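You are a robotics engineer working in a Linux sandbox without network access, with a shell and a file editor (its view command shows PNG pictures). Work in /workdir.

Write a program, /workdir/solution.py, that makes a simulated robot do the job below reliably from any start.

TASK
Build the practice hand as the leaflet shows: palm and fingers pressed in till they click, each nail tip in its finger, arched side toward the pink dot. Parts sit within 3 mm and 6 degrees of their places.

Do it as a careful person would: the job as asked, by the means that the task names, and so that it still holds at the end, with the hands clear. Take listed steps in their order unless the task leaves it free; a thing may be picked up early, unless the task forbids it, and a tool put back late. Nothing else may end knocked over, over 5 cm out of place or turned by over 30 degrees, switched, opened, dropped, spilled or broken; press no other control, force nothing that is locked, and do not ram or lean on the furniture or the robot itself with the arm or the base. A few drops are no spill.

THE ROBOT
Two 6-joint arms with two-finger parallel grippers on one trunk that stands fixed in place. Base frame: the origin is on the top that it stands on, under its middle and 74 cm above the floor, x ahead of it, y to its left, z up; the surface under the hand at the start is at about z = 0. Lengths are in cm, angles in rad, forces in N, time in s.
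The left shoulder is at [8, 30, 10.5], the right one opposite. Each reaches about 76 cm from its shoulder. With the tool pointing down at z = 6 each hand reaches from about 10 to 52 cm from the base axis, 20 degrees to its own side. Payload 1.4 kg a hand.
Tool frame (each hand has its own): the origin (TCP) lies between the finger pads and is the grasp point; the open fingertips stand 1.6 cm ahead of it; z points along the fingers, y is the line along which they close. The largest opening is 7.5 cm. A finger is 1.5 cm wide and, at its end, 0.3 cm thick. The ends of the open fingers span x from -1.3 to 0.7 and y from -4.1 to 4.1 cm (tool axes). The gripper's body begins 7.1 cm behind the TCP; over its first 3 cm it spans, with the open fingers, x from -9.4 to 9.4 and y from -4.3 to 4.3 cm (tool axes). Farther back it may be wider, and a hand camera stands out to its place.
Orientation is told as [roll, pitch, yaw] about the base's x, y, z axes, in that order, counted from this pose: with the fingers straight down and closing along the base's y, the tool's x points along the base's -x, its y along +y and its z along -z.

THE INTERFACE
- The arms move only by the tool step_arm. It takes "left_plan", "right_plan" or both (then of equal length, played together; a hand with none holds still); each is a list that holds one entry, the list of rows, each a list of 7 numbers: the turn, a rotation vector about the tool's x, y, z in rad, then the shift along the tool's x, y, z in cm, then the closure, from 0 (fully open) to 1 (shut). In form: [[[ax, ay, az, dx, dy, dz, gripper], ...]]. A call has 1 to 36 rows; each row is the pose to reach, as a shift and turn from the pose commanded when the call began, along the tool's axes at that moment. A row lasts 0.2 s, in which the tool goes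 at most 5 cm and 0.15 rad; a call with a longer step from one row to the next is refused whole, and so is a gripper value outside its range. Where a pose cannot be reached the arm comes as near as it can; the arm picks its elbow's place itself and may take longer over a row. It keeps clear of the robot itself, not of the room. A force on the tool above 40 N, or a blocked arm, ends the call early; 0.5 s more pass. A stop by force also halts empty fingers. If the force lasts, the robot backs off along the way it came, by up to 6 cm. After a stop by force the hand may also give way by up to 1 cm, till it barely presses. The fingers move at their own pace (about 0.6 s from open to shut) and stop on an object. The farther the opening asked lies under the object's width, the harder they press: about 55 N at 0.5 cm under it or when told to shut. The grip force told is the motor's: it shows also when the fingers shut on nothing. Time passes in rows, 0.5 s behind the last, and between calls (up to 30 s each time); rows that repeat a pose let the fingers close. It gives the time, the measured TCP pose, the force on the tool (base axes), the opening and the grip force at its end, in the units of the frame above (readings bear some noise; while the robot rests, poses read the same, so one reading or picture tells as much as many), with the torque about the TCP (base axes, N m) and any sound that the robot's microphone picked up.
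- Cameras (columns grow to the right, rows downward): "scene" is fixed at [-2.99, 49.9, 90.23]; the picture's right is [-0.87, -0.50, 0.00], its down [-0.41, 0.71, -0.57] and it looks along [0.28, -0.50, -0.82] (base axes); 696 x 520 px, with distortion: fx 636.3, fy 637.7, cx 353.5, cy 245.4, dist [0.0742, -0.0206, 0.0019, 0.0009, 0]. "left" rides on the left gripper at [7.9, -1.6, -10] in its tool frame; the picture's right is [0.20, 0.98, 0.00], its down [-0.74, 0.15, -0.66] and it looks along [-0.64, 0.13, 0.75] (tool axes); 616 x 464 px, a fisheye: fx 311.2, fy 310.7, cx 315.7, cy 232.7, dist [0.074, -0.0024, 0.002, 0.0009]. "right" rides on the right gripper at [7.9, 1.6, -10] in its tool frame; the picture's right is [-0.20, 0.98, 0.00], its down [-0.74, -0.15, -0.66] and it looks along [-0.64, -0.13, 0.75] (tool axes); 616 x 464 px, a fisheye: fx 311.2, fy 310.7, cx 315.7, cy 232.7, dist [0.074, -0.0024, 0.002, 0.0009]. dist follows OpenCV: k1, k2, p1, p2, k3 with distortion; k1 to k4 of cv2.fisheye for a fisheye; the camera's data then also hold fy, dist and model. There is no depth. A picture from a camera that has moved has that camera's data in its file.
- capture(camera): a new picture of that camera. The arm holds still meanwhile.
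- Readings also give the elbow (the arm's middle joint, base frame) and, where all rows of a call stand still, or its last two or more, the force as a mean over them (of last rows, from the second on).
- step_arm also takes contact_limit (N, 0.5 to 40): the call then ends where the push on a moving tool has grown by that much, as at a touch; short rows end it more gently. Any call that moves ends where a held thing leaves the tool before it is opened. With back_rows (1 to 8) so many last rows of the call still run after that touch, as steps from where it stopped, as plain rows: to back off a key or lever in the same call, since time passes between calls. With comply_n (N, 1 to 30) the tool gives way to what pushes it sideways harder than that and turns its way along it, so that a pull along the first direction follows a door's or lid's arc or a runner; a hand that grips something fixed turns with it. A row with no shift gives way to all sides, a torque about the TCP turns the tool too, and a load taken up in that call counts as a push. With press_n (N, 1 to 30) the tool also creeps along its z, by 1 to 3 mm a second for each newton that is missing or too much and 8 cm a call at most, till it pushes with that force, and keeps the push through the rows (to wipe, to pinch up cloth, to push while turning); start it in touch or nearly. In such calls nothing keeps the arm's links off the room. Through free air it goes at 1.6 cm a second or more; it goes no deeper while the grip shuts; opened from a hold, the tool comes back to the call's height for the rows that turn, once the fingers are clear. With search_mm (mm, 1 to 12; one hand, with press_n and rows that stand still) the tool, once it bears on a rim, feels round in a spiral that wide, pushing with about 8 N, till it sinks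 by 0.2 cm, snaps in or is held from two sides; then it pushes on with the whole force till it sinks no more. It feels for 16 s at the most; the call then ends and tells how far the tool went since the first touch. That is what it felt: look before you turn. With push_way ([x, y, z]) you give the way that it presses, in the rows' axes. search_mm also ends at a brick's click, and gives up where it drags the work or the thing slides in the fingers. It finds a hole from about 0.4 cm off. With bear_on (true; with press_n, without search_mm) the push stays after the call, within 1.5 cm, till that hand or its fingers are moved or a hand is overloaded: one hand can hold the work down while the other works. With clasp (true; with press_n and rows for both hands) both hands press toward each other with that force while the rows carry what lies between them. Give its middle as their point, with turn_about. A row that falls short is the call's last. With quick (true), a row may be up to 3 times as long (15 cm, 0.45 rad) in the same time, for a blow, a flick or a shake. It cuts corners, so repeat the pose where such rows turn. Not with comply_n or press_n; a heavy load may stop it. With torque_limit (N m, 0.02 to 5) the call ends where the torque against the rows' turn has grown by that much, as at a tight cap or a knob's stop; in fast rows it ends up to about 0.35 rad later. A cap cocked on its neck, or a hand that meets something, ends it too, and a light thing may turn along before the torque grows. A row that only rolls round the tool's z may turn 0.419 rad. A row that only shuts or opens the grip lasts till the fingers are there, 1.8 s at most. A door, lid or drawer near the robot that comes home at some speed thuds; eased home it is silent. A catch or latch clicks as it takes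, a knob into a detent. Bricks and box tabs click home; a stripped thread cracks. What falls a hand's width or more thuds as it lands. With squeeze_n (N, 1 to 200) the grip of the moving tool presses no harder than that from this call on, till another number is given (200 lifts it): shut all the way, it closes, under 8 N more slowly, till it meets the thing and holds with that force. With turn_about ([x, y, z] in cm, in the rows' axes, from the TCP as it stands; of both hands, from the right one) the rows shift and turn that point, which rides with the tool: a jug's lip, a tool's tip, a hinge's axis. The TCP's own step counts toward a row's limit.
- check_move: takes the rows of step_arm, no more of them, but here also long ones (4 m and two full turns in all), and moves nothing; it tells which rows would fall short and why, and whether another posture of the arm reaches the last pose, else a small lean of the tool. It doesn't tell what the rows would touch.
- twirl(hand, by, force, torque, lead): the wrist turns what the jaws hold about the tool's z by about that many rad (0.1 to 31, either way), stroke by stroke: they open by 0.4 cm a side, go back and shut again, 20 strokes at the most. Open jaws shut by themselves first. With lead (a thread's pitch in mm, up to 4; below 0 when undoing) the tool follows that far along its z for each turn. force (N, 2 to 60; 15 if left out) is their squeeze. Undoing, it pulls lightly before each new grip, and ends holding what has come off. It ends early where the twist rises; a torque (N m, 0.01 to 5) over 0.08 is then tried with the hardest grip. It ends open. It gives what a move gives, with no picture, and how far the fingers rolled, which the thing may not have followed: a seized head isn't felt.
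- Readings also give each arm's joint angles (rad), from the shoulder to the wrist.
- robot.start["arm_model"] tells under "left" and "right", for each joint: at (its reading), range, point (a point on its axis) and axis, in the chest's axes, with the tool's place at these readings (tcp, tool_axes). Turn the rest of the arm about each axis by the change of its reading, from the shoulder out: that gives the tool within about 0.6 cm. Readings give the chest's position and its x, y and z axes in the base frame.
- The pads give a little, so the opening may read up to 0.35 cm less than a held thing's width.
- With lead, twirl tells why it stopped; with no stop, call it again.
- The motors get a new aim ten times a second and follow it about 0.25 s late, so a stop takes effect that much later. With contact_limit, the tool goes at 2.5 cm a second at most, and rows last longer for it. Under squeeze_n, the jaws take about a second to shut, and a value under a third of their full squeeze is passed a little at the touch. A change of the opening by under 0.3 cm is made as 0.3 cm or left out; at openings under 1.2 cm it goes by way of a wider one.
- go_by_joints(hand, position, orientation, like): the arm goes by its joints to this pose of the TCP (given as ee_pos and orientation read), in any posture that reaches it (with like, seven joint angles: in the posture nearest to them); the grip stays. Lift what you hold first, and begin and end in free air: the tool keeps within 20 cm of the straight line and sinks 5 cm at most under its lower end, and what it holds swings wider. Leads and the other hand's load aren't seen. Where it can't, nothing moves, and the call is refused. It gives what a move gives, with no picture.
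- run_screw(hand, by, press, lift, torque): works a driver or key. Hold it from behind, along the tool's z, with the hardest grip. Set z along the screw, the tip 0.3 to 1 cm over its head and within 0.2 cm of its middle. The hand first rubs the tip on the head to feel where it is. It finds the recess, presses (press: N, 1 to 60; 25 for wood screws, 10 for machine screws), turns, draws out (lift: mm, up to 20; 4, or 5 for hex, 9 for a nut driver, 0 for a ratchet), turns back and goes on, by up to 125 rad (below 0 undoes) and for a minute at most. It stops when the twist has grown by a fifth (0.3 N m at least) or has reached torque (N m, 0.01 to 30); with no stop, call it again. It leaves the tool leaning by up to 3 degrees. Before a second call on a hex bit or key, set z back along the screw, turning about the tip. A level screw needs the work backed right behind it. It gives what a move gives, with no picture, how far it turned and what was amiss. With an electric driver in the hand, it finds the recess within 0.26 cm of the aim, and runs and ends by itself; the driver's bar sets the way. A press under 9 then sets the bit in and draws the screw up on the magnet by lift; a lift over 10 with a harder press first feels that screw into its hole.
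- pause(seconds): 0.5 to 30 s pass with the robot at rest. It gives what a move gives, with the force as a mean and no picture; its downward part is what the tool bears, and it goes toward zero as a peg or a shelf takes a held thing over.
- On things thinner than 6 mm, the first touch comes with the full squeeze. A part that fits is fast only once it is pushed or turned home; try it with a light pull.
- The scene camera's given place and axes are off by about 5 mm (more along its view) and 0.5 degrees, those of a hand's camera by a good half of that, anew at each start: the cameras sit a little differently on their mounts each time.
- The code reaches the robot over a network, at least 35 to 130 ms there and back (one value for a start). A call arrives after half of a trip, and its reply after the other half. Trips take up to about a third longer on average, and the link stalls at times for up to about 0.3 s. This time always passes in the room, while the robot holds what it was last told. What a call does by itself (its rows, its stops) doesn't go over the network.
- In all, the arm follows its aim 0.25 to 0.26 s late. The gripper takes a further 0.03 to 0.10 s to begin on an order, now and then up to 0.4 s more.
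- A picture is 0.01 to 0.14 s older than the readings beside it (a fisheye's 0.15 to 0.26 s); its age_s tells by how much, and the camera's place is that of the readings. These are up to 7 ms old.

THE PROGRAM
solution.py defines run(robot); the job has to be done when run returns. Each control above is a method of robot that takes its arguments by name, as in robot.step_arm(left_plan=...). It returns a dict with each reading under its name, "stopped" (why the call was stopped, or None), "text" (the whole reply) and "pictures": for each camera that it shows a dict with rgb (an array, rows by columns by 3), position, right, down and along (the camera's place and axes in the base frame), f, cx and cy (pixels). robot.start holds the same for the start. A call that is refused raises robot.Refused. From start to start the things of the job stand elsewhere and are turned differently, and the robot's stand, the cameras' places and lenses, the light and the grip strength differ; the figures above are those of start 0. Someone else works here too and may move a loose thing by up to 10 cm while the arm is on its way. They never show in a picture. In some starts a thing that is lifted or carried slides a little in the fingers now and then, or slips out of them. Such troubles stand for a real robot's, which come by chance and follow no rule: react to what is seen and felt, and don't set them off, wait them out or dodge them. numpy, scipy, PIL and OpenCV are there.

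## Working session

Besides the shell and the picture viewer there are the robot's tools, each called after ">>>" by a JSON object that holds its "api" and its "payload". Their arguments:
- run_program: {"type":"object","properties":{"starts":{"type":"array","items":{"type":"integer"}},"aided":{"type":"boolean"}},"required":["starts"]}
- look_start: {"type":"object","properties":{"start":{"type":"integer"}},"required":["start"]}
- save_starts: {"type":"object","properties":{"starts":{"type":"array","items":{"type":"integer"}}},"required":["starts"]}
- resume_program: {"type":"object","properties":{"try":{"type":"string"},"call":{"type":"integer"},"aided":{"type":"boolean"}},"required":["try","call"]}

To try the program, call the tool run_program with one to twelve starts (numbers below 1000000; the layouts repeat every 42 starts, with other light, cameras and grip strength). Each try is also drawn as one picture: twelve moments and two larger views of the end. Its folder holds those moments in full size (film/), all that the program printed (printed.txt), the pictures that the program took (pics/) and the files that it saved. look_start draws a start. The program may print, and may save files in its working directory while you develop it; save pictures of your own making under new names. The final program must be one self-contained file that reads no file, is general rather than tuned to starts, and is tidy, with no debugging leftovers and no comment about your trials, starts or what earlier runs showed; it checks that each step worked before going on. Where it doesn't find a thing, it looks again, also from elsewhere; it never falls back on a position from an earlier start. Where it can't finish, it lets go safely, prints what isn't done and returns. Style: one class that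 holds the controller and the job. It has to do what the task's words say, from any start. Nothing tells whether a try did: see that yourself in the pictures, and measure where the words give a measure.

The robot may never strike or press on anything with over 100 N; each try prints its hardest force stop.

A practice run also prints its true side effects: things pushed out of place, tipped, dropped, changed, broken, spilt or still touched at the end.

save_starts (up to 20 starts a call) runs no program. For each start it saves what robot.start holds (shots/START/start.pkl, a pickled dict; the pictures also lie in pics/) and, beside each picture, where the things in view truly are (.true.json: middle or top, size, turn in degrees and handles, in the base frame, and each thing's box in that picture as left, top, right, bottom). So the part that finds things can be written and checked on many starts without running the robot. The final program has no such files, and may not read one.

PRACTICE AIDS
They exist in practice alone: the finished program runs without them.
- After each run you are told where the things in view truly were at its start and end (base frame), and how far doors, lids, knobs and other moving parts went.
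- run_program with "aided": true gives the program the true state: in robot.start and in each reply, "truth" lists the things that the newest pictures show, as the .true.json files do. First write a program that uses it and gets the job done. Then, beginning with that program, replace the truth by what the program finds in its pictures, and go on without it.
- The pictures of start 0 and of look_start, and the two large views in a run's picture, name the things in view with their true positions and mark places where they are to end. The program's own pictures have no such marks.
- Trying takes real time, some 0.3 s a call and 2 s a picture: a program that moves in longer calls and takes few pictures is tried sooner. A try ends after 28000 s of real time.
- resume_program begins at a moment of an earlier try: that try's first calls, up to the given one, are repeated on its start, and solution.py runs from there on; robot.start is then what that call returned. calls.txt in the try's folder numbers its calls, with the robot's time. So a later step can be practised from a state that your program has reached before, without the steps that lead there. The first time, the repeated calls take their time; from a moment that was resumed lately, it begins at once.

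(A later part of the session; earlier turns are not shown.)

```bash
cd /workdir/dev; cat p80_job.py; cat ed.py build.py blind.py
```

```text
    # ------------------------------------------------------------ the job

    def advance(self, part):
        """Does the next thing that brings a part nearer to its place."""
        if not self.things["stand"].sure:
            return self.locate(self.things["stand"])
        if self.is_arm(part.parent):
            arm, hold = part.parent, self.present_hold(part.parent)
            if part.unseen >= 3:
                return self.lay_down(arm)
            cost = self.place_costs(arm, part, [hold]).min()
            plan = cost > 5.5 and self.plan_handover(arm, part, [hold], np.zeros(1))
            print('held %.1f' % cost, plan and '%.1f' % plan.cost)  # DEV
            if plan and plan.cost < cost:
                self.shunned.append((arm, self.seat_pose(part) @ hold.T))
                return self.hand_over(arm, plan)
            return self.insert(arm) if cost < 9 else self.lay_down(arm)
        base = self.things[SEATS[part.name].base]
        if part.parent is base and not part.sure:
            return self.inspect_seat(part)
        if part.parent is base and (part.clicked or (part.pushed < 3 and not self.is_askew(part))):
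            return self.push_home(part)
        if not self.is_found(part) and part.maybe_seated:
            part.maybe_seated = False
            return self.inspect_seat(part)
        if part.parent is not base and not (self.is_found(part) and (part.parent or part).sure):
            self.locate(part)
        for rack in self.racks_near(self.where(part)) if part.fell else ():
            if not rack.sure:
                self.locate(rack)
        choice = self.choose_pick(part)
        if choice.hold is None or (part.missed >= 3 and part.parent is None):
            return self.shove(part)
        print('pick', part.name, choice.arm.name, '%.1f' % choice.cost, 'tool z', choice.hold.T[:3, 2], 'y', choice.hold.T[:3, 1])  # DEV
        return self.pick(choice.arm, part, choice.hold)

    def mount(self, part):
        """Works on a part till it is home or the tries are used up."""
        tries, troubles, self.sounds, self.shunned = TRIES, [], [], []
        while tries > 0 and not part.home and self.reply["time"] < LONGEST_JOB:
            tries -= 1
            try:
                if len(troubles) > 2 and len(set(troubles[-3:])) == 1:  # stuck: both arms start afresh
                    troubles, self.things["stand"].sure = [], False
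                    for hand in ("left", "right", "left"):
                        self.retire(self.arms[hand])
                self.advance(part)
            except Trouble as trouble:
                print(f"{part.name}: {trouble}")
                tries -= trouble.weight - 1
                troubles.append(str(trouble))
                self.shunned += [(arm, self.where(arm)) for arm in self.arms.values()]
        self.checkpoint(part.name)  # DEV
        if not part.home:
            self.stand_clear()

    def finish(self, step):
        """Mounts the parts of a step; one that is hard to get at, or resists, comes after the others."""
        parts = [self.things[name] for name in step]
        parts.sort(key=lambda part: self.is_rack(part.parent) and self.is_found(part) and self.choose_pick(part).cost > 9)
        for part in parts * 2:
            if not part.home:
                self.mount(part)
        for part in parts:
            if not part.home:
                raise Trouble(f"the {part.name} couldn't be put in its place")

    def stand_clear(self):
        """Sets down what is still held, and takes both hands away from the work."""
        for _ in range(3):
            for arm in self.arms.values():
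                try:
                    if arm.held is not None:
                        self.lay_down(arm)
                    self.park(arm)
                except Trouble as trouble:
                    print(trouble)

    def build(self):
        try:
            self.survey()
            self.checkpoint('survey')  # DEV
            for step in STEPS:
                self.finish(step)
            for name in STEPS[-1]:  # a last look at each nail, which also shows that its finger still stands
                self.things[name].home = self.things[name].sure = False
            self.finish(STEPS[-1])
        except Trouble as trouble:
            print(trouble)
        self.stand_clear()
        missing = [name for name in SEATS if not self.things[name].home]
        print("Not done: " + ", ".join(missing) if missing else "The hand is built.")


def run(robot):
    HandBuilder(robot).build()
def sub(f,a,b,n=1):
    f='/workdir/dev/'+f; s=open(f).read(); assert s.count(a)>=1,(f,a); open(f,'w').write(s.replace(a,b) if n==0 else s.replace(a,b,n))
def cut(f,a,b,new):
    "replace from the start of a up to the start of b (None: the end)"
    f='/workdir/dev/'+f; s=open(f).read(); i=s.index(a); j=len(s) if b is None else s.index(b,i); open(f,'w').write(s[:i]+new+s[j:])
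import glob
def source():
    s=''.join(open(f).read() for f in sorted(glob.glob('/workdir/dev/p[0-9][0-9]_*.py')))
    return ''.join(l for l in s.splitlines(True) if not l.rstrip().endswith('# DEV'))
if __name__=='__main__':
    open('/workdir/solution.py','w').write(source())
from dev import *
from mock import Mock
import io,contextlib
class Blind(Dev):
    "perfect arms and eyes: tests planning only"
    def setup(s,n):
        s.from_truth(truth(n)); s.t=0; s.width=0; s.notes=[]; s.unseen=placed([BACK_WALL],s.things['stand'].T)
        for a in s.arms.values(): a.q=a.aim=s.rest_postures(a)[0]; a.synced=True; a.friction*=1e-6; a.error*=0
        for t in s.things.values(): t.sure=True
    def play(s,aims,**o):
        for h,rows in aims.items():
            a=s.arms[h]; rows=s.short_rows(a,rows); a.q=a.aim=rows[-1]; s.t+=0.2*len(rows)+.5
            if margin(rows).min()<-0.01 and 'squeeze_n' not in o: s.notes.append('LIMIT%.2f'%margin(rows).min())
            a.opening=FULL_OPENING*(1-a.closure) if a.closure<1 else s.width
        return True
    def follow(s,ways,pace=1.0,hold=2,learn=True): return super().follow(ways,pace,hold,False)
    def grasp(s,arm,part,hold): s.width=hold.width if arm.held is None else arm.opening; return super().grasp(arm,part,hold)
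    def settle(s): s.t+=.6
    def capture(s,n): s.t+=2; return {}
    def recognise(s,*a,**k): return True
    def shows(s,*a): return True
    def check_roll(s,p): pass
    def check_way(s,p): pass
    def check_lean(s,p): pass
    def locate(s,p): p.sure=True
    def checkpoint(s,t): pass
    def comes_along(s,*a): return False
    def match(s,*a): return NS(items=[])
    def press(s,*a): s.sounds=['snap']
    def watch(s,arm,*a,**k):
        r=super().watch(arm,*a,**k)
        if not r: s.notes.append('noeye')
        return r
    def hand_over(s,*a): s.notes.append('H'); return super().hand_over(*a)
    def push_home(s,*a): s.width=0; return super().push_home(*a)
    def tamp(s,arm,part,push): s.notes.append("t%s%.1f"%(arm.name[0],s.push_costs(arm,part,[push])[0])); return super().tamp(arm,part,push)
    def shove(s,*a): s.width=0; s.notes.append('S'); return super().shove(*a)
    def lay_down(s,*a): s.notes.append('L'); return super().lay_down(*a)
    def insert(s,arm):
        s.notes.append('%s%.1f'%(arm.name[0]+'E'*(arm.hold.cost==3),s.place_costs(arm,arm.held,[s.present_hold(arm)]).min())); return super().insert(arm)
    def advance(s,p):
        try: super().advance(p)
        except Trouble as e:
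            s.notes.append('<'+str(e)[:22]+'>')
            if sum(n[0]=='<' for n in s.notes)>2: raise RuntimeError('x')
            raise
if __name__=='__main__':
  for n in map(int,sys.argv[1:]):
    s=Blind(Mock(n)); s.setup(n); out=[]; t0=time.time()
    for step in STEPS:
        for name in step:
            p=s.things[name]; s.notes=[]
            try:
                if not s.is_found(p): raise Trouble('?')
                with contextlib.redirect_stdout(io.StringIO()): s.mount(p)
                if not p.home: raise Trouble("")
                if SEATS[name].clicks:
                    c=min(s.push_costs(a,p,p.kind.pushes).min() for a in s.arms.values())
                    if c>2.5: s.notes.append('push%.1f'%c)
            except (Trouble,RuntimeError) as e:
                s.notes.append('FAIL' if s.notes else '?'); s.put(p,s.things[SEATS[name].base],SEATS[name].T,IN_SEAT); s.shunned=[]
                for a in s.arms.values(): a.q=a.aim=s.rest_postures(a)[0]; a.held=None
            out.append(name[:2]+':'+','.join(s.notes))
    print(n,' '.join(out),'%.0f/%.0f'%(s.t,time.time()-t0),flush=True)
```

```bash
cd /workdir/dev; cat p50_control.py
```

```text
# ---------------------------------------------------------------- the robot and its job

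# What an arm's readings leave out, joint by joint: a fixed offset, give under torque, slack and a
# rest that changes with posture; then the shift and turn of its base. Means and deviations.
ARM_ERROR = np.array([[0] * 6, [1, 1, 0.5, 3, 5, 1], [-2.2, 0, 0, -0.2, 0, -1], [0] * 6, [0] * 6]) / 1000
ARM_DOUBT = np.array([[20, 25, 30, 35, 35, 35], [0.5, 0.5, 0.5, 1.5, 2, 1], [0.8] * 6, [1.5, 1.5, 1.5, 3, 3, 3],
                      [800, 800, 800, 15, 15, 15]]) / 1000
FRICTION_LAG = np.array([[5, 5, 5, 7, 7, 10], [0, 1.7, 1.9, 7, 7, 0]]) / 1000  # rad unloaded, and per N m
PICTURE_DOUBT = np.array([0.012] * 3 + [0.002] * 3)
EMPTY = 0.07  # jaws that shut further hold nothing
HANDOVER_COST, TRIES, CLEAR_MARGIN = 2.5, 24, 10
LONGEST_JOB = 6000  # s, after which the job is given up
HALF_TURN, END_FOR_END = pose(rz(np.pi)), pose(ry(np.pi), (0, 0, 3.52))
NAIL_TURNS = [np.eye(4), HALF_TURN, END_FOR_END, END_FOR_END @ HALF_TURN]
GRIP_FORCES, TOP_FORCES, LONGEST_LEAD = (10, 15, 19, 23, 27), (15, 20, 24, 28, 32, 36), 24.0
UNSEATED = np.diag(np.square([0.05, 0.05, 0.2, 0.05, 0.05, 0.05]))
LEANS = np.array([shift(0, 0, 0.9) @ pose(rx(lean), rx(lean) @ Z * (min(abs(lean), 0.6) - 0.9))
                  for lean in np.linspace(-0.9, 0.9, 13)])  # of a nail in its rack
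SLIGHT = np.diag(np.square([0.1, 0.1, 0.02, 0.01, 0.01, 0.02]))


class Trouble(Exception):
    """A step went wrong, and is to be tried again; its weight is the number of tries that it uses up."""

    def __init__(self, text, weight=1):
        super().__init__(text)
        self.weight = weight


class HandBuilder:
    """Drives both arms, keeps an estimate of where everything is, and builds the practice hand."""

    def __init__(self, robot):
        self.robot, self.rng = robot, np.random.default_rng(0)
        self.spread = np.zeros((0, 0))  # covariance of all that is estimated
        self.arms, self.things, self.cameras = {}, {}, {}
        for hand in SIDE:
            arm = SimpleNamespace(name=hand, error=ARM_ERROR.copy(), slot=self.new_slot(ARM_DOUBT.ravel()),
                                  q=None, aim=None, closure=0.0, opening=FULL_OPENING, held=None, hold=None,
                                  synced=False, friction=np.outer([-1, 1], np.ones(6)), lead=np.zeros(6))
            self.arms[hand] = arm
            self.cameras[hand] = self.new_body(hand, None, arm, nominal_mount(hand), [0.25] * 3 + [0.004] * 3)
        for name, shape in KINDS.items():
            self.things[name] = self.new_body(name, shape)
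        for name, (rack, T) in RACKED.items():
            self.put(self.things[name], self.things[rack], T, IN_SEAT)
        self.unseen = [LOW_THINGS, LEAFLET_ZONE, *CORNER_WALLS]  # what may stand in the way, for all that is known
        self.shunned = []  # hands and tool poses at which something went wrong
        self.sounds, self.fit = [], None
        self.lenses = robot.start["pictures"]
        self.gains = {name: np.ones(3) for name in self.cameras}
        self.read(robot.start)

    # ------------------------------------------------------------ the estimate

    def new_slot(self, doubt):
        size = len(self.spread)
        self.spread = np.pad(self.spread, (0, len(doubt)))
        self.spread[size:, size:] = np.diag(np.square(doubt))
        return slice(size, size + len(doubt))

    def new_body(self, name, kind, parent=None, T=None, doubt=(0,) * 6):
        """Something with a pose T on its parent (a body, an arm or the table); None while it isn't found."""
        return SimpleNamespace(name=name, kind=kind, parent=parent, T=T, slot=self.new_slot(doubt),
                               last=OPEN_TABLE, merit=0.0, ways=None, pointing=np.zeros(3), sure=False, may_have_rolled=False, fell=False,
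                               maybe_seated=False, clicked=False, pushed=0, unseen=0, missed=0, home=False)

    def put(self, body, parent, T, doubt):
        """Sets a body anew; its doubt is six deviations or a covariance, in its own frame."""
        body.parent, body.T = parent, T
        self.spread[body.slot] = self.spread[:, body.slot] = 0
        self.loosen(body, doubt)

    def loosen(self, body, doubt):
        self.spread[body.slot, body.slot] += doubt if np.ndim(doubt) == 2 else np.diag(np.square(doubt))

    def reframe(self, body, T):
        """Takes a body to lie at T from where it was thought to lie, as surely as before."""
        into = adjoint(inv(T))
        body.T, self.spread = body.T @ T, self.spread.copy()
        self.spread[body.slot] = into @ self.spread[body.slot]
        self.spread[:, body.slot] = self.spread[:, body.slot] @ into.T

    def lay(self, body, T, far, turned, rolled=0.01, tilted=0.004):
        """Sets a body on the table, unsure by `far` along it, `turned` about the upright, `rolled` about its own z."""
        into = np.kron(np.eye(2), T[:3, :3].T)
        doubt = into @ np.diag(np.square([far, far, 4 * tilted, tilted, tilted, turned])) @ into.T
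        doubt[5, 5] += rolled ** 2
        self.put(body, None, T, doubt)

    def lose(self, thing):
        """Gives up a thing's place; one that fell just over its rack may have dropped back into it."""
        thing.last, held = self.where(thing)[:3, 3], self.is_arm(thing.parent)
        thing.parent, thing.T, thing.sure, thing.home, thing.fell = None, None, False, False, True
        for rack in self.racks_near(shift(*thing.last)):
            name, T = RACKED.get(thing.name, (None, np.eye(4)))
            rack.sure = False
            if held and rack.name == name and norm((self.where(rack) @ T)[:3, 3] - thing.last) < 4:
                self.put(thing, rack, T, IN_SEAT)

    def racks_near(self, T):
        return [rack for rack in self.found()
                if self.is_rack(rack) and distance(placed(rack.kind.prisms, self.where(rack))[0], T[:3, 3] * [1, 1, 0]) < 7]

    def is_arm(self, body):
        return any(body is arm for arm in self.arms.values())

    @staticmethod
    def is_rack(body):
        return body is not None and body.name.endswith("rack")

    def other(self, arm):
        return self.arms[OTHER[arm.name]]

    @staticmethod
    def error_terms(arm, q, lag):
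        ones = np.ones_like(q)
        return np.stack([ones, weight_torque(arm.name, q) - STIFFNESS * lag, ones * np.tanh(lag / 0.004), ones], -2)

    def true_joints(self, arm, q, lag=0.0):
        return q + (self.error_terms(arm, q, lag) * arm.error[:4]).sum(-2)

    @staticmethod
    def base_error(arm):
        base = shift(*shoulder(arm.name))
        return base @ nudge(arm.error[4]) @ inv(base)

    def tool_pose(self, arm, q, lag=0.0):
        return self.base_error(arm) @ fk(arm.name, self.true_joints(arm, q, lag))

    def joints_for(self, arm, T, lag=0.0):
        """The joint readings at which the tool truly stands at T."""
        q = ik(arm.name, inv(self.base_error(arm)) @ T)
        return q - (self.error_terms(arm, q - arm.error[0], lag) * arm.error[:4]).sum(-2)

    def where(self, body):
        if body is None:
            return np.eye(4)
        if self.is_arm(body):
            return self.tool_pose(body, body.q, body.aim - body.q)
        return self.where(body.parent) @ body.T

    def sway(self, body):
        """How a body moves in the base frame with each estimated number."""
        if body is None:
            return np.zeros((6, len(self.spread)))
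        if self.is_arm(body):
            rates, lag = self.sway(None), body.aim - body.q
            joints = jacobian(body.name, self.true_joints(body, body.q, lag), np.zeros(3))
            rates[:, body.slot] = np.hstack([joints * term for term in self.error_terms(body, body.q, lag)]
                                            + [adjoint(shift(*shoulder(body.name)))])
            return rates
        rates = self.sway(body.parent)
        rates[:, body.slot] += adjoint(self.where(body))
        return rates

    def relative_sway(self, body, reference):
        return adjoint(inv(self.where(body))) @ (self.sway(body) - self.sway(reference))

    def correct(self, change):
        for arm in self.arms.values():
            arm.error = arm.error + change[arm.slot].reshape(5, 6)
        for body in [*self.cameras.values(), *self.things.values()]:
            if body.T is not None:
                body.T = body.T @ nudge(change[body.slot])

    def memory(self):
        return (self.spread.copy(), [(arm, arm.error) for arm in self.arms.values()],
                [(body, body.T) for body in [*self.cameras.values(), *self.things.values()]])

    def recall(self, memory):
        self.spread = memory[0].copy()
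        for arm, error in memory[1]:
            arm.error = error
        for body, T in memory[2]:
            body.T = T

    def found(self):
        return [thing for thing in self.things.values() if self.is_found(thing)]

    def is_found(self, body):
        return body is None or self.is_arm(body) or (body.T is not None and self.is_found(body.parent))

    # ------------------------------------------------------------ seeing

    def capture(self, name):
        return self.develop(name, self.robot.capture(camera=name)["pictures"][name])

    def develop(self, name, pic):
        soft = cv2.GaussianBlur(pic["rgb"].astype(np.float32), (0, 0), 0.6) * self.gains[name].astype(np.float32)
        return dict(pic, name=name, soft=soft, grain=grain(soft))

    def stage(self, pic):
        """Lists in a picture all that is expected in it, in the camera's frame."""
        into = inv(self.where(self.cameras[pic["name"]]))
        shapes = [(arm, gripper_mesh(arm.opening)) for arm in self.arms.values()]
        shapes += [(thing, thing.kind.mesh) for thing in self.found()]
        pic["items"] = [SimpleNamespace(body=body, mesh=mesh, T=into @ self.where(body), pic=pic)
                        for body, mesh in shapes]
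        balls = [self.arm_balls(arm, arm.q)[JAW_BALLS:] for arm in self.arms.values() if arm.name != pic["name"]]
        pic["balls"] = carried(into, np.vstack(balls + [filled(ROBOT_BODY[:2])]))
        return pic["items"]

    def match(self, pics, bodies, moved_by=None):
        """Fits bodies to pictures that were taken as the robot now stands; the estimate stays as it is."""
        items = [item for pic in pics for item in self.stage(pic) if any(item.body is body for body in bodies)
                 and in_picture(pic, project(pic, app(item.T, item.mesh.corners[::3]))).any()]
        fit = SimpleNamespace(pics=pics, items=items, change=np.zeros(len(self.spread)), gained=0.0, strain=0.0)
        if items:
            A = np.vstack([self.relative_sway(item.body, self.cameras[item.pic["name"]]) for item in items])
            shared = self.spread @ A.T
            spread = A @ shared + np.diag(np.tile(PICTURE_DOUBT ** 2, len(items)))
            expected = np.zeros(len(A)) if moved_by is None else -A @ moved_by
            motions, weight = fit_items(items, expected, spread)
            pull = np.linalg.solve(spread, motions - expected)
            fit.change, fit.strain = shared @ pull - (0 if moved_by is None else moved_by), pull @ (motions - expected)
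            fit.gained = shared @ np.linalg.solve(np.eye(len(A)) + weight @ spread, weight) @ shared.T
        return fit

    def accept(self, fit):
        self.correct(fit.change)
        self.fit, self.spread = fit, self.spread - fit.gained
        self.spread = (self.spread + self.spread.T) / 2

    # ------------------------------------------------------------ free space

    def arm_balls(self, arm, q, openings=None):
        gripper = gripper_balls(arm.name, *(openings or [arm.opening]))
        q, base = self.true_joints(arm, q), self.base_error(arm)
        links = link_balls(arm.name, q)
        links[..., :3] = links[..., :3] @ base[:3, :3].T + base[:3, 3]
        return np.concatenate([carried(base @ fk(arm.name, q), gripper), links], -2)

    def rides_on(self, body, carrier):
        return body is carrier or (body is not None and not self.is_arm(body) and self.rides_on(body.parent, carrier))

    def obstacles(self, arm, ignore=()):
        things = [t for t in self.found() if not self.rides_on(t, arm) and not any(t is i for i in ignore)]
        return FIXTURES + self.unseen + [s for thing in things for s in placed(thing.kind.prisms, self.where(thing))]

    def room(self, arm, q, ignore=(), openings=None, partner=None):
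        """The gap that postures leave to the table, the things and the robot itself, both truly and as it reads."""
        other = self.other(arm)
        jaws, body, links = np.split(self.arm_balls(arm, q, openings), [-LINK_BALLS - BODY_BALLS, -LINK_BALLS], -2)
        if arm.held is not None and not any(arm.held is i for i in ignore):
            jaws = np.concatenate([carried(self.tool_pose(arm, q) @ arm.held.T, arm.held.kind.balls), jaws], -2)
        balls = np.concatenate([jaws, np.concatenate([body, links[..., 4:, :]], -2) + [0, 0, 0, 0.7]], -2)
        beside = link_balls(other.name, other.q)[:LINK_BALLS if partner is None else 2]
        beside[:2, 3] += 1.8
        partner = self.arm_balls(other, other.q) if partner is None else partner
        read = carried(fk(arm.name, q), np.vstack([jaw_balls(max(openings or [arm.opening]))[::5], gripper_balls(arm.name)]))
        return np.min([gap_to_table(balls), gap_to_prisms(balls, self.obstacles(arm, ignore), 3.0), gap_to_balls(balls, partner, 3.0),
                       gap_to_own_arm(np.concatenate([jaws[..., ::5, :], body], -2), links),
                       gap_to_own_arm(read, link_balls(arm.name, q)), gap_to_prisms(read, KEEP_OUT, 3.0),
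                       gap_to_balls(read, beside, 3.0)], 0)

    # ------------------------------------------------------------ moving

    def read(self, reply):
        self.reply = reply
        self.sounds += re.findall("snap|pop|thud", str(reply.get("heard")))
        for hand, arm in self.arms.items():
            R = Rotation.from_euler("xyz", reply[hand + "_orientation"]).as_matrix() @ DOWN
            q, arm.opening = ik(hand, pose(R, reply[hand + "_ee_pos"])), reply[hand + "_grip_width"]
            if arm.q is not None:
                keep, rest = np.exp(-max(norm(q - arm.q) - 0.004, 0) / 0.8), np.arange(18, 24) + arm.slot.start
                arm.error[3] *= keep
                self.spread[rest] *= keep
                self.spread[:, rest] *= keep
                self.spread[rest, rest] += (1 - keep ** 2) * ARM_DOUBT[3] ** 2
            arm.q = q
            if not arm.synced:
                arm.aim, arm.lead = q, np.zeros(6)
        return reply

    def sync(self, arm):
        """Gives the arm its present pose as its aim, so that later rows count from a known pose."""
        T = fk(arm.name, arm.q)
        try:
            reply = self.robot.go_by_joints(hand=arm.name, position=T[:3, 3].tolist(),
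                                            orientation=Rotation.from_matrix(T[:3, :3] @ DOWN).as_euler("xyz").tolist())
        except self.robot.Refused:
            return
        arm.aim, arm.synced = arm.q, not reply["stopped"]
        self.other(arm).synced &= arm.synced
        self.read(reply)

    def play(self, aims, **options):
        """Sends rows of joint aims, by hand; tells whether all of them were played."""
        for hand in aims:
            if not self.arms[hand].synced:
                self.sync(self.arms[hand])
        aims = {hand: self.short_rows(self.arms[hand], rows) for hand, rows in aims.items()}
        count = max(len(rows) for rows in aims.values())
        for first in range(0, count, 36):
            plans = {}
            for hand, rows in aims.items():
                arm = self.arms[hand]
                rows = rows[np.minimum(np.arange(first, min(first + 36, count)), len(rows) - 1)]
                steps = twist(inv(fk(hand, arm.aim)) @ fk(hand, rows))
                plans[hand + "_plan"] = [np.c_[steps[:, 3:], steps[:, :3], np.full(len(rows), arm.closure)].tolist()]
                arm.aim = rows[-1]
            try:
                reply = self.robot.step_arm(**plans, **options)
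            except self.robot.Refused as refusal:
                for hand in aims:
                    self.arms[hand].synced = False
                raise Trouble(f"a move was refused: {refusal}")
            whole = not reply["stopped"] and not any(re.search("out of reach|leant on", key) and hand in key
                                                     for key in reply for hand in aims)
            for hand, arm in self.arms.items():  # a stop resets the aims of both hands
                arm.synced &= whole if hand in aims else not reply["stopped"]
            self.read(reply)
            self.check_holds()
            if not whole:
                return False
        return True

    def check_holds(self):
        stopped = str(self.reply["stopped"])
        for arm in self.arms.values():
            part = arm.held
            if part is not None and (arm.opening < EMPTY or ("left the tool" in stopped and f"({arm.name} " in stopped)):
                arm.held = arm.hold = None
                if part.parent is arm:
                    self.lose(part)
                    raise Trouble(f"the {part.name} slipped out of the {arm.name} hand")

    @staticmethod
    def short_rows(arm, rows):
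        """Splits the rows that would step too far."""
        rows = np.vstack([arm.aim, np.clip(rows, LOW, HIGH)])
        T = fk(arm.name, rows)
        steps = twist(inv(T[:-1]) @ T[1:])
        sizes = np.maximum(norm(steps[:, :3]) / 4.9, norm(steps[:, 3:]) / 0.147)
        parts = np.where(sizes < 1, 1, np.ceil(1.3 * sizes)).astype(int)
        return np.vstack([np.linspace(a, b, n + 1)[1:] for a, b, n in zip(rows, rows[1:], parts)])

    @staticmethod
    def paced(arm, way, pace):
        """Rows along a way through joint space, easing in and out; at pace 1 they are nearly the longest allowed."""
        way = np.vstack([way[:1]] + [between(a, b, 0.02) for a, b in zip(way, way[1:])])
        T = fk(arm.name, way)
        steps = twist(inv(T[:-1]) @ T[1:])
        costs = np.max([norm(steps[:, :3]) / 4.2, norm(steps[:, 3:]) / 0.125, abs(np.diff(way, axis=0)).max(1) / 0.16], 0)
        marks = np.r_[0, np.cumsum(costs + 1e-9)]
        count = int(np.ceil(marks[-1] / pace)) + 2
        speeds = np.minimum(np.minimum(np.arange(1, count + 1), np.arange(count, 0, -1)) * 0.5, 1)
        speeds[[0, -1]] = 0.35
        at = np.cumsum(speeds) / speeds.sum() * marks[-1]
        return np.stack([np.interp(at, marks, joint) for joint in way.T], -1)

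    @staticmethod
    def lags(arm, q):
        """How far friction holds each joint back on its way down and on its way up."""
        return arm.friction * (FRICTION_LAG[0] + FRICTION_LAG[1] * abs(weight_torque(arm.name, q)))

    def led(self, arm, rows):
        """Aims that run ahead of the wanted joint angles by what friction holds each joint back."""
        aims, last = [], arm.q
        arm.lead = np.clip(arm.aim - arm.q, *self.lags(arm, arm.q))
        for q in rows:
            arm.lead = np.clip(arm.lead + 6 * (q - last), *self.lags(arm, q))
            aims.append(q + arm.lead)
            last = q
        return aims

    def follow(self, ways, pace=1.0, hold=2, learn=True):
        """Takes arms from where they are along ways through joint space; if hindered, they back off."""
        aims, moving, tracks = {}, {}, {}
        for hand, way in ways.items():
            arm = self.arms[hand]
            if not arm.synced:
                self.sync(arm)
            way = np.vstack([arm.q, way])
            moving[hand], tracks[hand] = way[-1] - way[-2], self.paced(arm, way, pace)
            rows = self.led(arm, tracks[hand])
            aims[hand] = rows + rows[-1:] * hold
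        whole = self.play(aims)
        for hand in () if whole else ways:
            reached = norm(tracks[hand] - self.arms[hand].q).argmin()
            self.play({hand: tracks[hand][reached::-1][:int(5 / pace)]})
        for hand in ways if whole and learn else ():
            arm = self.arms[hand]
            seen = np.clip(abs(arm.friction) * (arm.aim - arm.q) / self.lags(arm, arm.q), 0.3, 2)
            for friction, share, sign in zip(arm.friction, seen, (-1, 1)):
                friction += 0.2 * (sign * share - friction) * (sign * moving[hand] > 0.03)
        return whole

    def rest_postures(self, arm):
        s = SIDE[arm.name]
        return np.array([[yaw * s, q2, q3, q4, 0, 0] for yaw in (0.5, 0, -0.5)
                         for q2, q3, q4 in ((-0.5, 1.6, 1.0), (0.0, 1.1, 1.2))])

    def route(self, arm, goal):
        ends = self.tool_pose(arm, np.array([arm.q, goal]))
        exits = self.joints_for(arm, np.vstack([shift(0, 0, up) @ ends @ shift(0, 0, -back)
                                                for up, back in ((0, 4), (0, 8), (4, 0), (8, 0), (5, 5))]))
        vias = np.vstack([exits[margin(exits) > 0.05], self.rest_postures(arm)])
        return find_route(arm.q, goal, lambda q: self.room(arm, q), vias, self.rng)

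    def retire(self, arm):
        """Takes an arm to its rest; tells whether it got there."""
        rest = self.rest_postures(arm)[0]
        if abs(arm.q - rest).max() < 0.05:
            return True
        way = self.route(arm, rest)
        return way is not None and self.follow({arm.name: way}, hold=0, learn=False)

    def park(self, arm):
        other = self.other(arm)
        if not (self.retire(arm) or other.held is None and self.retire(other) and self.retire(arm)):
            raise Trouble(f"the {arm.name} arm can't go to its rest")

    def travel(self, arm, goal, onward=()):
        """Takes an arm to a posture; the other makes way if it stands near that or the onward postures."""
        other = self.other(arm)
        if margin(goal) < -0.01 or self.room(arm, goal, partner=NOBODY) < -0.1:
            raise Trouble(f"no room for the {arm.name} arm")
        balls = self.arm_balls(arm, np.vstack([goal, *onward]))
        if other.held is None and gap_to_balls(balls, self.arm_balls(other, other.q)).min() < 2.5:
            self.park(other)
        way = self.route(arm, goal)
        if way is None and other.held is None:
            self.park(other)
            way = self.route(arm, goal)
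        if way is None:
            raise Trouble(f"no free way for the {arm.name} arm")
        if not self.follow({arm.name: way}):
            self.shunned.append((arm, self.tool_pose(arm, goal)))
            raise Trouble(f"the {arm.name} arm was stopped: {self.reply['stopped']}")

    def line(self, arm, *corners):
        """Joint angles that take the tool straight from pose to pose, beginning where it is."""
        poses = [self.where(arm)]
        for corner in corners:
            start, step = poses[-1], twist(inv(poses[-1]) @ corner)
            count = 1 + int(norm(step[:3]) / 0.5 + norm(step[3:]) / 0.05)
            poses += list(start @ nudge(np.linspace(0, 1, count + 1)[1:, None] * step))
        return np.clip(self.joints_for(arm, np.array(poses[1:])), LOW, HIGH)

    def glide(self, arm, *corners, pace=0.2):
        if not self.follow({arm.name: self.line(arm, *corners)}, pace, learn=False):
            raise Trouble(f"the {arm.name} arm didn't get all the way")

    def ready_jaws(self, arm, opening):
        """Opens or shuts empty jaws where they meet nothing."""
        if abs(opening - arm.opening) > 0.2:
            if self.room(arm, arm.q, openings=list(np.linspace(arm.opening, opening, 4))) < 0.8:
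                self.park(arm)
            self.set_jaws(arm, opening)

    def set_jaws(self, arm, opening):
        arm.closure = float(np.clip(1 - opening / FULL_OPENING, 0, 1))
        self.play({arm.name: [arm.aim] * 2})
```

```bash
cd /workdir/dev; cat p70_hands.py
```

```text
    # ------------------------------------------------------------ taking and handing over

    def close_in(self, arm, part, hold):
        """Brings the jaws to a hold on a part, by sight."""
        def tool(back=0.0):
            return self.where(part) @ hold.T @ shift(0, 0, -back)

        subject = part.parent if self.is_rack(part.parent) else part
        eyes = [arm, part.parent] if self.is_arm(part.parent) else [arm]
        self.ready_jaws(arm, hold.opening)
        self.travel(arm, self.joints_for(arm, tool(4)), [self.joints_for(arm, tool())])
        subject.sure = self.study(eyes, subject, self.family(part), SLIGHT)
        if subject.sure and subject is not part:
            self.check_way(subject)
            self.check_lean(part)
        if not (subject.sure and self.shows(part)):
            subject.sure = False
            raise Trouble(f"the {part.name} isn't where it was")
        self.check_roll(subject)
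        if self.room(arm, self.joints_for(arm, tool()), [part]) < -0.25:
            raise Trouble(f"no room for the jaws at the {part.name}")
        flip, trim = pose(rx(np.pi)), np.zeros(3)
        run = self.run_up(arm, tool(2.2) @ flip, flip, oval(1, 1, 0, count=600))
        for start, back, near, strokes in ((3.2, 2.2, 0.4, 3), (2.2, 0, 0.2, 4)):
            for _ in range(strokes):
                if not self.peck(arm, np.array([tool(start), tool(back)]) @ shift(*trim), run):
                    self.shunned.append((arm, tool()))
                self.settle()
                miss = app(inv(tool(back)), self.where(arm)[:3, 3])
                print('   close_in miss', back, miss * 10)  # DEV
                if hold.flat and not back:
                    miss[2] -= np.clip(miss[2], -0.3, 0)
                blocked = not back and miss[2] < -0.5
                trim -= 0.75 * miss * [1, 1, not blocked]
                if norm(miss) < near and abs(miss @ tool()[2, :3]) < 0.7 * near or norm(miss) > 3 or blocked and norm(miss[:2]) < 0.3:
                    break
            if norm(miss) > 1.75 * near:
                for thing in [subject] + self.racks_near(self.where(part)):
                    thing.sure = False
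                self.glide(arm, tool(4))
                raise Trouble(f"the jaws don't get to the {part.name}")

    def grasp(self, arm, part, hold):
        T = inv(self.where(arm)) @ self.where(part)
        arm.closure = 1.0
        for squeeze, rows in ((5, 7), (hold.squeeze, 3)):
            self.play({arm.name: [arm.aim] * rows}, squeeze_n=squeeze)
        print('   grasp width', arm.opening, hold.width)  # DEV
        if not max(hold.width - 0.7, EMPTY) < arm.opening < hold.width + 0.4:
            (part.parent or part).sure = False
            self.release(arm, hold.opening)
            raise Trouble(f"the jaws didn't close on the {part.name}")
        self.put(part, arm, shift(0, -app(T, hold.point)[1], 0) @ T, IN_SEAT)
        self.loosen(part, self.in_hand(part))
        arm.held, arm.hold = part, hold

    def release(self, arm, opening):
        """Opens the jaws and draws them back."""
        arm.held = arm.hold = None
        self.set_jaws(arm, opening)
        self.glide(arm, self.where(arm) @ shift(0, 0, -4))

    @staticmethod
    def in_hand(part, slide=1, pivot=1, twisted=1):
        """How far a held part may have slid, pivoted and twisted between the pads."""
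        into = adjoint(inv(part.T) @ shift(0.05, 0, 0.85))
        return into @ np.diag(np.square([0.15 * slide, 0.08, 0.15 * slide, 0.045 * twisted, 0.09 * pivot, 0.045 * twisted])) @ into.T

    def check_held(self, eyes, part, about=()):
        """Sees how a part sits in the jaws, where it may have slid; a nail shows well only to the other hand."""
        alone = bool(part.kind.tamps) and len(eyes) == 1
        if alone and part.parent.hold.width < 0.5:
            return
        wider = [self.in_hand(part, 2, 4, 1), self.in_hand(part, 3, 2, 4)] * (1 if alone else 14)
        if not self.study(eyes, part, about, self.in_hand(part), wider):
            if alone:
                return
            part.unseen += 1
            self.things["stand"].sure &= not about
            raise Trouble(f"the {part.name} doesn't show in the jaws")
        part.unseen = 0
        self.check_roll(part)

    def comes_along(self, arm, rack):
        """Lifts the held part a little, and tells whether it has jammed in its rack, which then rises with it."""
        family = self.family(rack)
        self.study([arm], rack, family, SLIGHT)
        start, slot = self.where(arm), (inv(rack.T) @ self.where(arm.held))[:3, 3] * [1, 1, 0]
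        self.glide(arm, shift(0, 0, 0.65) @ start, pace=0.1)
        self.settle()
        pics, memory, merits, into = [self.capture(arm.name)], self.memory(), [], adjoint(shift(*slot))
        for rise in (0, (self.where(arm) - start)[2, 3]):
            self.reframe(rack, shift(0, 0, rise))
            self.loosen(rack, into @ np.diag(np.square([0.1, 0.1, 0.01, 0.05 * rise, 0.1 * rise, 0.015])) @ into.T)
            fit = self.match(pics, family)
            merits.append(sum(item.count * item.score for item in fit.items) - 0.5 * fit.strain)
            self.seen(pics, fit, rack, 'j%.2f' % rise)  # DEV
            self.recall(memory)
        print('   jam', np.round(merits))  # DEV
        return merits[1] > merits[0] + 10

    def pick(self, arm, part, hold):
        place, source = SEATS[part.name], part.parent
        rise = 0.4 + (place.depth if source is self.things[place.base] else PEG)
        part.missed += 1
        self.close_in(arm, part, hold)
        self.grasp(arm, part, hold)
        start = self.where(arm)
        try:
            if self.is_rack(source) and self.comes_along(arm, source):
                raise Trouble(f"the {part.name} jams in its rack")
        except Trouble:
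            if arm.held is part:
                self.follow({arm.name: self.line(arm, start)}, 0.1, learn=False)
                self.put(part, source, RACKED[part.name][1], IN_SEAT)
                source.sure = False
                self.release(arm, hold.opening)
            raise
        part.clicked, part.pushed, part.unseen, part.missed = False, 0, 0, 0
        self.glide(arm, shift(0, 0, rise) @ start, pace=0.1)
        self.glide(arm, shift(0, 0, 2) @ self.where(arm))
        self.check_held([arm], part)

    def present_hold(self, arm):
        return SimpleNamespace(**dict(vars(arm.hold), T=inv(arm.held.T)))

    def hand_over(self, giver, plan):
        part, taker = giver.held, self.other(giver)
        self.travel(giver, self.joints_for(giver, plan.place @ plan.given.T))
        self.check_held([giver], part)
        self.close_in(taker, part, plan.taken)
        giver.held = None  # it is no loss if the taker's jaws twist the part out of the giver's
        try:
            self.grasp(taker, part, plan.taken)
        finally:
            giver.held = part if part.parent is giver else None
        self.release(giver, plan.given.opening)
        self.check_held([taker, giver], part)

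    def lay_down(self, arm):
        """Sets the held part down on a free spot of the table."""
        part, hold = arm.held, self.present_hold(arm)
        for slant in (0.0, 0.3, 1.2):
            rest = self.resting_place(arm, part, hold, slant)
            if rest is not None:
                break
        else:
            raise Trouble(f"no way to set the {part.name} down")
        self.travel(arm, self.joints_for(arm, shift(0, 0, 4) @ rest @ hold.T))
        self.glide(arm, shift(0, 0, -0.3) @ rest @ hold.T, pace=0.12)
        self.settle()
        rest[:2, 3] = self.where(part)[:2, 3]
        self.lay_found(part, rest, 0.4, 0.05)
        part.sure = False
        if slant or part.unseen:
            self.lose(part)
        self.release(arm, hold.opening)

    def shove(self, part):
        """Pushes a part that can't be taken as it lies."""
        plan, part.missed = part.parent is None and self.plan_shove(part), 0
        if not plan:
            part.sure = False
            raise Trouble(f"no way to take the {part.name}", 3)
        print('shove', plan.arm.name, '%.1f' % plan.cost, plan.stroke, fmt(twist(inv(self.where(part)) @ plan.after)))  # DEV
        self.close_in(plan.arm, part, plan.hold)
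        start = shift(0, 0, -0.3 * plan.hold.flat) @ self.where(plan.arm)
        end = shift(*plan.stroke) @ start
        self.lay_found(part, plan.after, 1.0, 0.2)
        part.sure = False
        self.glide(plan.arm, start, end, pace=0.12)
        self.glide(plan.arm, shift(*-unit(plan.stroke)) @ end, shift(*(4 * Z - unit(plan.stroke))) @ end)
        self.ready_jaws(plan.arm, FULL_OPENING)

    # ------------------------------------------------------------ seating

    def run_up(self, arm, top, held, aside):
        """A joint motion to lead into a stroke down the z of `top`, so that no joint sticks or turns back in it."""
        ends = self.joints_for(arm, top @ np.array([np.eye(4), shift(0, 0, -1)]) @ held)
        offsets = self.rng.uniform(-1, 1, (600, 6)) * [0.25, 0.25, 0.5, 0.04, 0.04, 0.06]
        offsets[:, :3] += 0.55 * aside + 1.3 * Z
        runs, slope = ends[0] - self.joints_for(arm, top @ nudge(offsets) @ held), ends[1] - ends[0]
        along = np.where(abs(slope) > 0.003, runs * np.sign(slope), abs(runs))
        merit = np.minimum(along / [0.012, 0.02, 0.02, 0.02, 0.02, 0.02], 1).sum(1)
        merit += 100 * np.minimum(margin(ends[0] - runs) - 0.02, 0) + 8 * np.minimum(self.room(arm, ends[0] - runs) - 0.4, 0)
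        return runs[merit.argmax()]

    def peck(self, arm, tools, run):
        """One smooth stroke through two tool poses, after drawing back by the run-up."""
        lag = np.where(run < 0, *self.lags(arm, arm.q))
        top, bottom = self.joints_for(arm, tools, lag)
        back = np.linspace(arm.q, top, 3)[1:].tolist() + np.linspace(top, top - run, 4)[1:].tolist()
        stroke = np.linspace(top, bottom, max(5, int(3.5 * norm(tools[1, :3, 3] - tools[0, :3, 3]))))[1:]
        rows = np.vstack([back, top - run, np.linspace(top - run, top, 7)[1:], stroke, bottom])
        return self.play({arm.name: np.vstack([self.led(arm, rows[:6]), rows[6:] + lag])})

    def offset(self, part):
        return twist(inv(self.seat_pose(part)) @ self.where(part))

    def is_in(self, part):
        offset = self.offset(part)
        return offset[2] < SEATS[part.name].depth - 0.3 and norm(offset[:2]) < 0.33

    def is_askew(self, part):
        """Whether a part stands in its seat in a way that pressing doesn't mend."""
        return norm(self.offset(part)[3:]) > 0.5

    def wriggle(self, arm, part):
        """Bears lightly on a part that has caught the rim of its seat, and turns it to and fro till it slips in."""
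        start = self.where(part)
        give = self.pushing(arm, arm.q, start[:3, 3], -3 * Z)
        for before, after in ((0, 1), (1, -1), (-1, 2)):
            tools = start @ pose(rz(0.05 * np.linspace(before, after, 5)[1:])) @ inv(part.T)
            self.play({arm.name: self.led(arm, self.joints_for(arm, tools)) + give})
            print('   wriggle', after, fmt(self.offset(part) - SEATS[part.name].depth * np.eye(6)[2]))  # DEV
            if self.is_in(part) or norm(self.offset(part)[:2]) > 0.3:
                break

    def square_up(self, arm, part):
        """Turns a part that stands in its seat to the middle of its play."""
        turned = pose(rz(-np.clip(self.offset(part)[5], -0.05, 0.05) * np.linspace(0.25, 1, 4)))
        self.follow({arm.name: self.joints_for(arm, self.where(part) @ turned @ inv(part.T))}, 0.12, learn=False)
        print('   square', fmt(self.offset(part)))  # DEV

    def enter(self, arm, part, eyes):
        """Pecks at a seat till the part is in its mouth, correcting by sight after each stroke."""
        place, trim, aloft = SEATS[part.name], np.zeros(6), True
        about = self.family(self.things[place.base])
        mouth = shift(0, 0, place.depth)
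        run = self.run_up(arm, self.seat_pose(part) @ mouth, inv(part.T), self.free_side(part))
        for attempt in range(10):
            heights, back = ((0.8, 0.4), -2 * place.lean) if aloft else ((0.25, -0.65), place.lean)
            around = 0.05 * np.sqrt(max(attempt - 3, 0)) * (rz(2.4 * attempt) @ X)
            frames = self.seat_pose(part) @ mouth @ pose(None, np.outer(heights, Z) + back * Y + around)
            if self.room(arm, self.joints_for(arm, frames[1] @ inv(part.T)), [part], None, NOBODY) < -0.15:
                break
            self.peck(arm, frames @ nudge(trim) @ inv(part.T), run)
            self.settle()
            miss = twist(inv(frames[1]) @ self.where(part))
            self.recognise([self.capture(eye.name) for eye in eyes], part, about, self.in_hand(part))
            offset = self.offset(part) - twist(mouth)
            print('   peck', attempt, 'miss', fmt(miss), 'off', fmt(offset))  # DEV
            if not aloft and not self.is_in(part) and offset[2] < -0.06 and norm(offset[:2]) < 0.15:
                self.wriggle(arm, part)
            if self.is_in(part):
                return
            sunk = place.depth - self.offset(part)[2]
            if sunk > 0.2:  # beside its seat
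                self.glide(arm, shift(0, 0, sunk + 0.3) @ self.where(arm))
            if offset[2] > (1.6 if aloft else 0.6) or norm(trim[:3]) > 2.5 or (aloft and attempt == 3):
                break
            trim -= 0.7 * miss * (1 if aloft else np.array([1, 1, 0, 0, 0, 0.5]))
            aloft &= norm(miss[:3]) > 0.5
        self.glide(arm, shift(0, 0, 2.5) @ self.where(arm))
        self.things["stand"].sure &= place.base != "stand"
        raise Trouble(f"the {part.name} doesn't go into its place")

    def press(self, arm, tool, point, forces):
        """Bears down on a point in ever harder pulses, till a click is heard or the tool slides past its due pose."""
        q, self.sounds = self.joints_for(arm, tool), []
        give, most = self.pushing(arm, q, point, -Z), LONGEST_LEAD / self.compliance(arm, q, point)
        for force in np.unique(np.minimum(forces, most)):
            pulse = np.r_[np.arange(2, force - 2, 3.5), force, force - 1, force, np.arange(force - 3, 2, -4.5), 2, 2]
            whole = self.play({arm.name: q + pulse[:, None] * give})
            print('   press %.0f' % force, 'c %.2f' % (24 / most), (self.where(arm) - tool)[:3, 3] * 10, self.sounds)  # DEV
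            if "snap" in self.sounds or not whole or (tool - self.where(arm))[2, 3] > 0.45:
                break

    def clicked(self):
        return [sound for sound in self.sounds if sound != "thud"][-1:] == ["snap"]

    def insert(self, arm):
        part, other = arm.held, self.other(arm)
        place = SEATS[part.name]
        base = self.things[place.base]
        turned = part.kind.turns[self.place_costs(arm, part, [self.present_hold(arm)]).argmin()]
        self.reframe(part, inv(turned))

        def tool(height, aside=0.0, yaw=0.0):
            return self.seat_pose(part) @ pose(rz(yaw), height * Z + aside * self.free_side(part)) @ inv(part.T)

        way = self.joints_for(arm, np.array([tool(place.depth + 2.3, 1.5), tool(place.depth), tool(0), tool(0) @ shift(0, 0, -4)]))
        self.travel(arm, way[0], way)
        mouth = self.seat_pose(part) @ shift(0, 0, place.depth)
        points = app(mouth, np.stack(grid([-0.6, 0.6], [-0.5], [0.1, 0.8, 1.5]), -1))
        own = unit((tool(place.depth) @ self.cameras[arm.name].T)[:3, 3] - mouth[:3, 3])
        for reach in ((11, 20), (20, 28)):
            if self.watch(other, points, reach, (0.15, 0.9), [part], self.arm_balls(arm, way),
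                          lambda ways: norm(np.cross(ways, own)) - 0.5 * ways @ mouth[:3, 1]):
                break
        eyes, about = [arm, other], self.family(base)
        self.check_held(eyes, part, about)
        if not self.shows(base):
            self.things["stand"].sure = False
            raise Trouble(f"the {base.name} isn't where it was")
        self.glide(arm, tool(place.depth + 1.5, 0.5))
        self.sounds, part.maybe_seated = [], True
        self.enter(arm, part, eyes)
        for attempt in range(3):
            height, yaw = self.offset(part)[[2, 5]]
            ease = 0.2 * (attempt > 0 and height < place.depth - 0.8)
            self.follow({arm.name: self.line(arm, tool(height + ease, 0, yaw), tool(-0.3, 0, yaw))}, 0.12, learn=False)
            self.study(eyes, part, about, self.in_hand(part))
            print('   down', fmt(self.offset(part)))  # DEV
            if self.offset(part)[2] < 0.4:
                break
        height = self.offset(part)[2]
        if not self.is_in(part) or (part.kind.tamps and height > 0.4):
            self.glide(arm, shift(0, 0, place.depth + 2 - height) @ self.where(arm))
            raise Trouble(f"the {part.name} doesn't slide into its place")
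        if abs(self.offset(part)[5]) > 0.017 and not self.clicked() and not part.kind.tamps:
            self.square_up(arm, part)
        if place.clicks and not self.clicked():
            self.press(arm, shift(0, 0, -height) @ self.where(arm), self.seat_pose(part)[:3, 3], GRIP_FORCES)
        self.put(part, base, place.T, UNSEATED)
        self.release(arm, arm.hold.opening)
        self.settle()
        self.judge([self.capture(eye.name) for eye in eyes], part, height)

    def judge(self, pics, part, highest):
        """Sees whether a part is in its seat, how high it stands there, and whether it is home."""
        place, heights = SEATS[part.name], np.arange(0, max(highest, 0) + 0.25, 0.35)
        base, merits = self.things[place.base], []
        for height in heights:
            self.put(part, base, place.T @ shift(0, 0, height), UNSEATED)
            merits.append(self.quality(self.match(pics, self.family(part)), part) if len(heights) > 1 else 1)
        self.put(part, base, place.T @ shift(0, 0, heights[np.argmax(merits)]), UNSEATED)
        if not self.recognise(pics, part, self.family(part), UNSEATED):
            self.lose(part)
            raise Trouble(f"the {part.name} doesn't show in its place")
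        offset = self.offset(part)
        print('   released', fmt(offset), self.sounds)  # DEV
        part.sure, part.clicked = True, self.clicked() or (part.clicked and "pop" not in self.sounds)
        part.home = part.clicked if place.clicks else offset[2] < 0.15
        part.home &= norm(offset[:3]) < 0.3 and norm(offset[3:5]) < 0.1 and (part.clicked or not self.is_askew(part))
        part.home &= not part.kind.tamps or (part.pushed > 0 and offset[3] < 0.026)
        if not part.home or part.kind.tamps:
            part.may_have_rolled |= part.kind.rolls and part.pushed > 0  # the wrong way round, a finger doesn't click
            self.check_roll(part)
        if part.home:
            self.put(part, base, place.T, IN_SEAT)

    def inspect_seat(self, part):
        """Takes a fresh look at a part's seat, with a free hand."""
        place, seat = SEATS[part.name], self.seat_pose(part)
        family = self.family(self.things[place.base])
        pic = self.look_at(app(seat, part.kind.balls[:, :3]), (14, 24), (0.1, 0.6), family,
                           lambda ways: 1.5 * (place.lean > 0) * abs(ways @ seat[:3, 0]) - ways @ seat[:3, 1])
        if pic is None:
            raise Trouble(f"no view of the {part.name}'s place")
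        self.judge([pic], part, place.depth)

    def tamp(self, arm, part, push):
        """Eases a nail back against its bed, which stands it upright and square."""
        face, held, trim = self.seat_pose(part) @ push.face, shift(0, 0, -HOVER) @ inv(push.face) @ push.T, np.zeros(3)
        run = self.run_up(arm, face @ shift(0, 0, HOVER), held, np.zeros(3))
        for gap in (0.3, -0.15, -0.15):
            self.peck(arm, face @ pose(None, np.outer((gap + HOVER, gap), Z) + trim) @ held, run)
            self.settle()
            miss = (inv(face) @ self.where(arm) @ inv(held))[:3, 3] - gap * Z
            print('   tamp', gap, miss * 10)  # DEV
            if gap < 0 and miss[2] < 0.15:
                break
            trim -= 0.7 * miss
        self.glide(arm, face @ shift(0, 0, 0.3) @ held, pace=0.03)

    def push_home(self, part):
        """Presses with shut jaws on the top of a part that stands in its seat, or on the front of a nail that is down."""
        place, height = SEATS[part.name], self.offset(part)[2]
        pushes = part.kind.tamps if part.kind.tamps and height < 0.15 else part.kind.pushes
        costs = {hand: self.push_costs(arm, part, pushes) for hand, arm in self.arms.items()}
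        arm = self.arms[min(costs, key=lambda hand: costs[hand].min())]
        if not np.isfinite(costs[arm.name].min()):
            part.pushed, part.sure = part.pushed + 1, False
            raise Trouble(f"no way to press on the {part.name}")
        push = pushes[costs[arm.name].argmin()]
        print('   push', arm.name, '%.1f' % costs[arm.name].min(), push.T[:3, 2], push.T[:3, 0])  # DEV
        self.close_in(arm, part, push)
        part.pushed, part.sure, face = part.pushed + 1, False, self.where(part) @ push.face
        if pushes is part.kind.tamps:
            self.tamp(arm, part, push)
        else:
            tool = shift(0, 0, -HOVER - height) @ self.where(part) @ push.T
            self.follow({arm.name: self.line(arm, tool)}, 0.1, learn=False)
            self.press(arm, tool, face[:3, 3], TOP_FORCES if place.clicks else (4,))
        clear = shift(*1.5 * face[:3, 2]) @ self.where(arm)
        self.glide(arm, clear, clear @ shift(0, 0, -3))
        self.inspect_seat(part)
```

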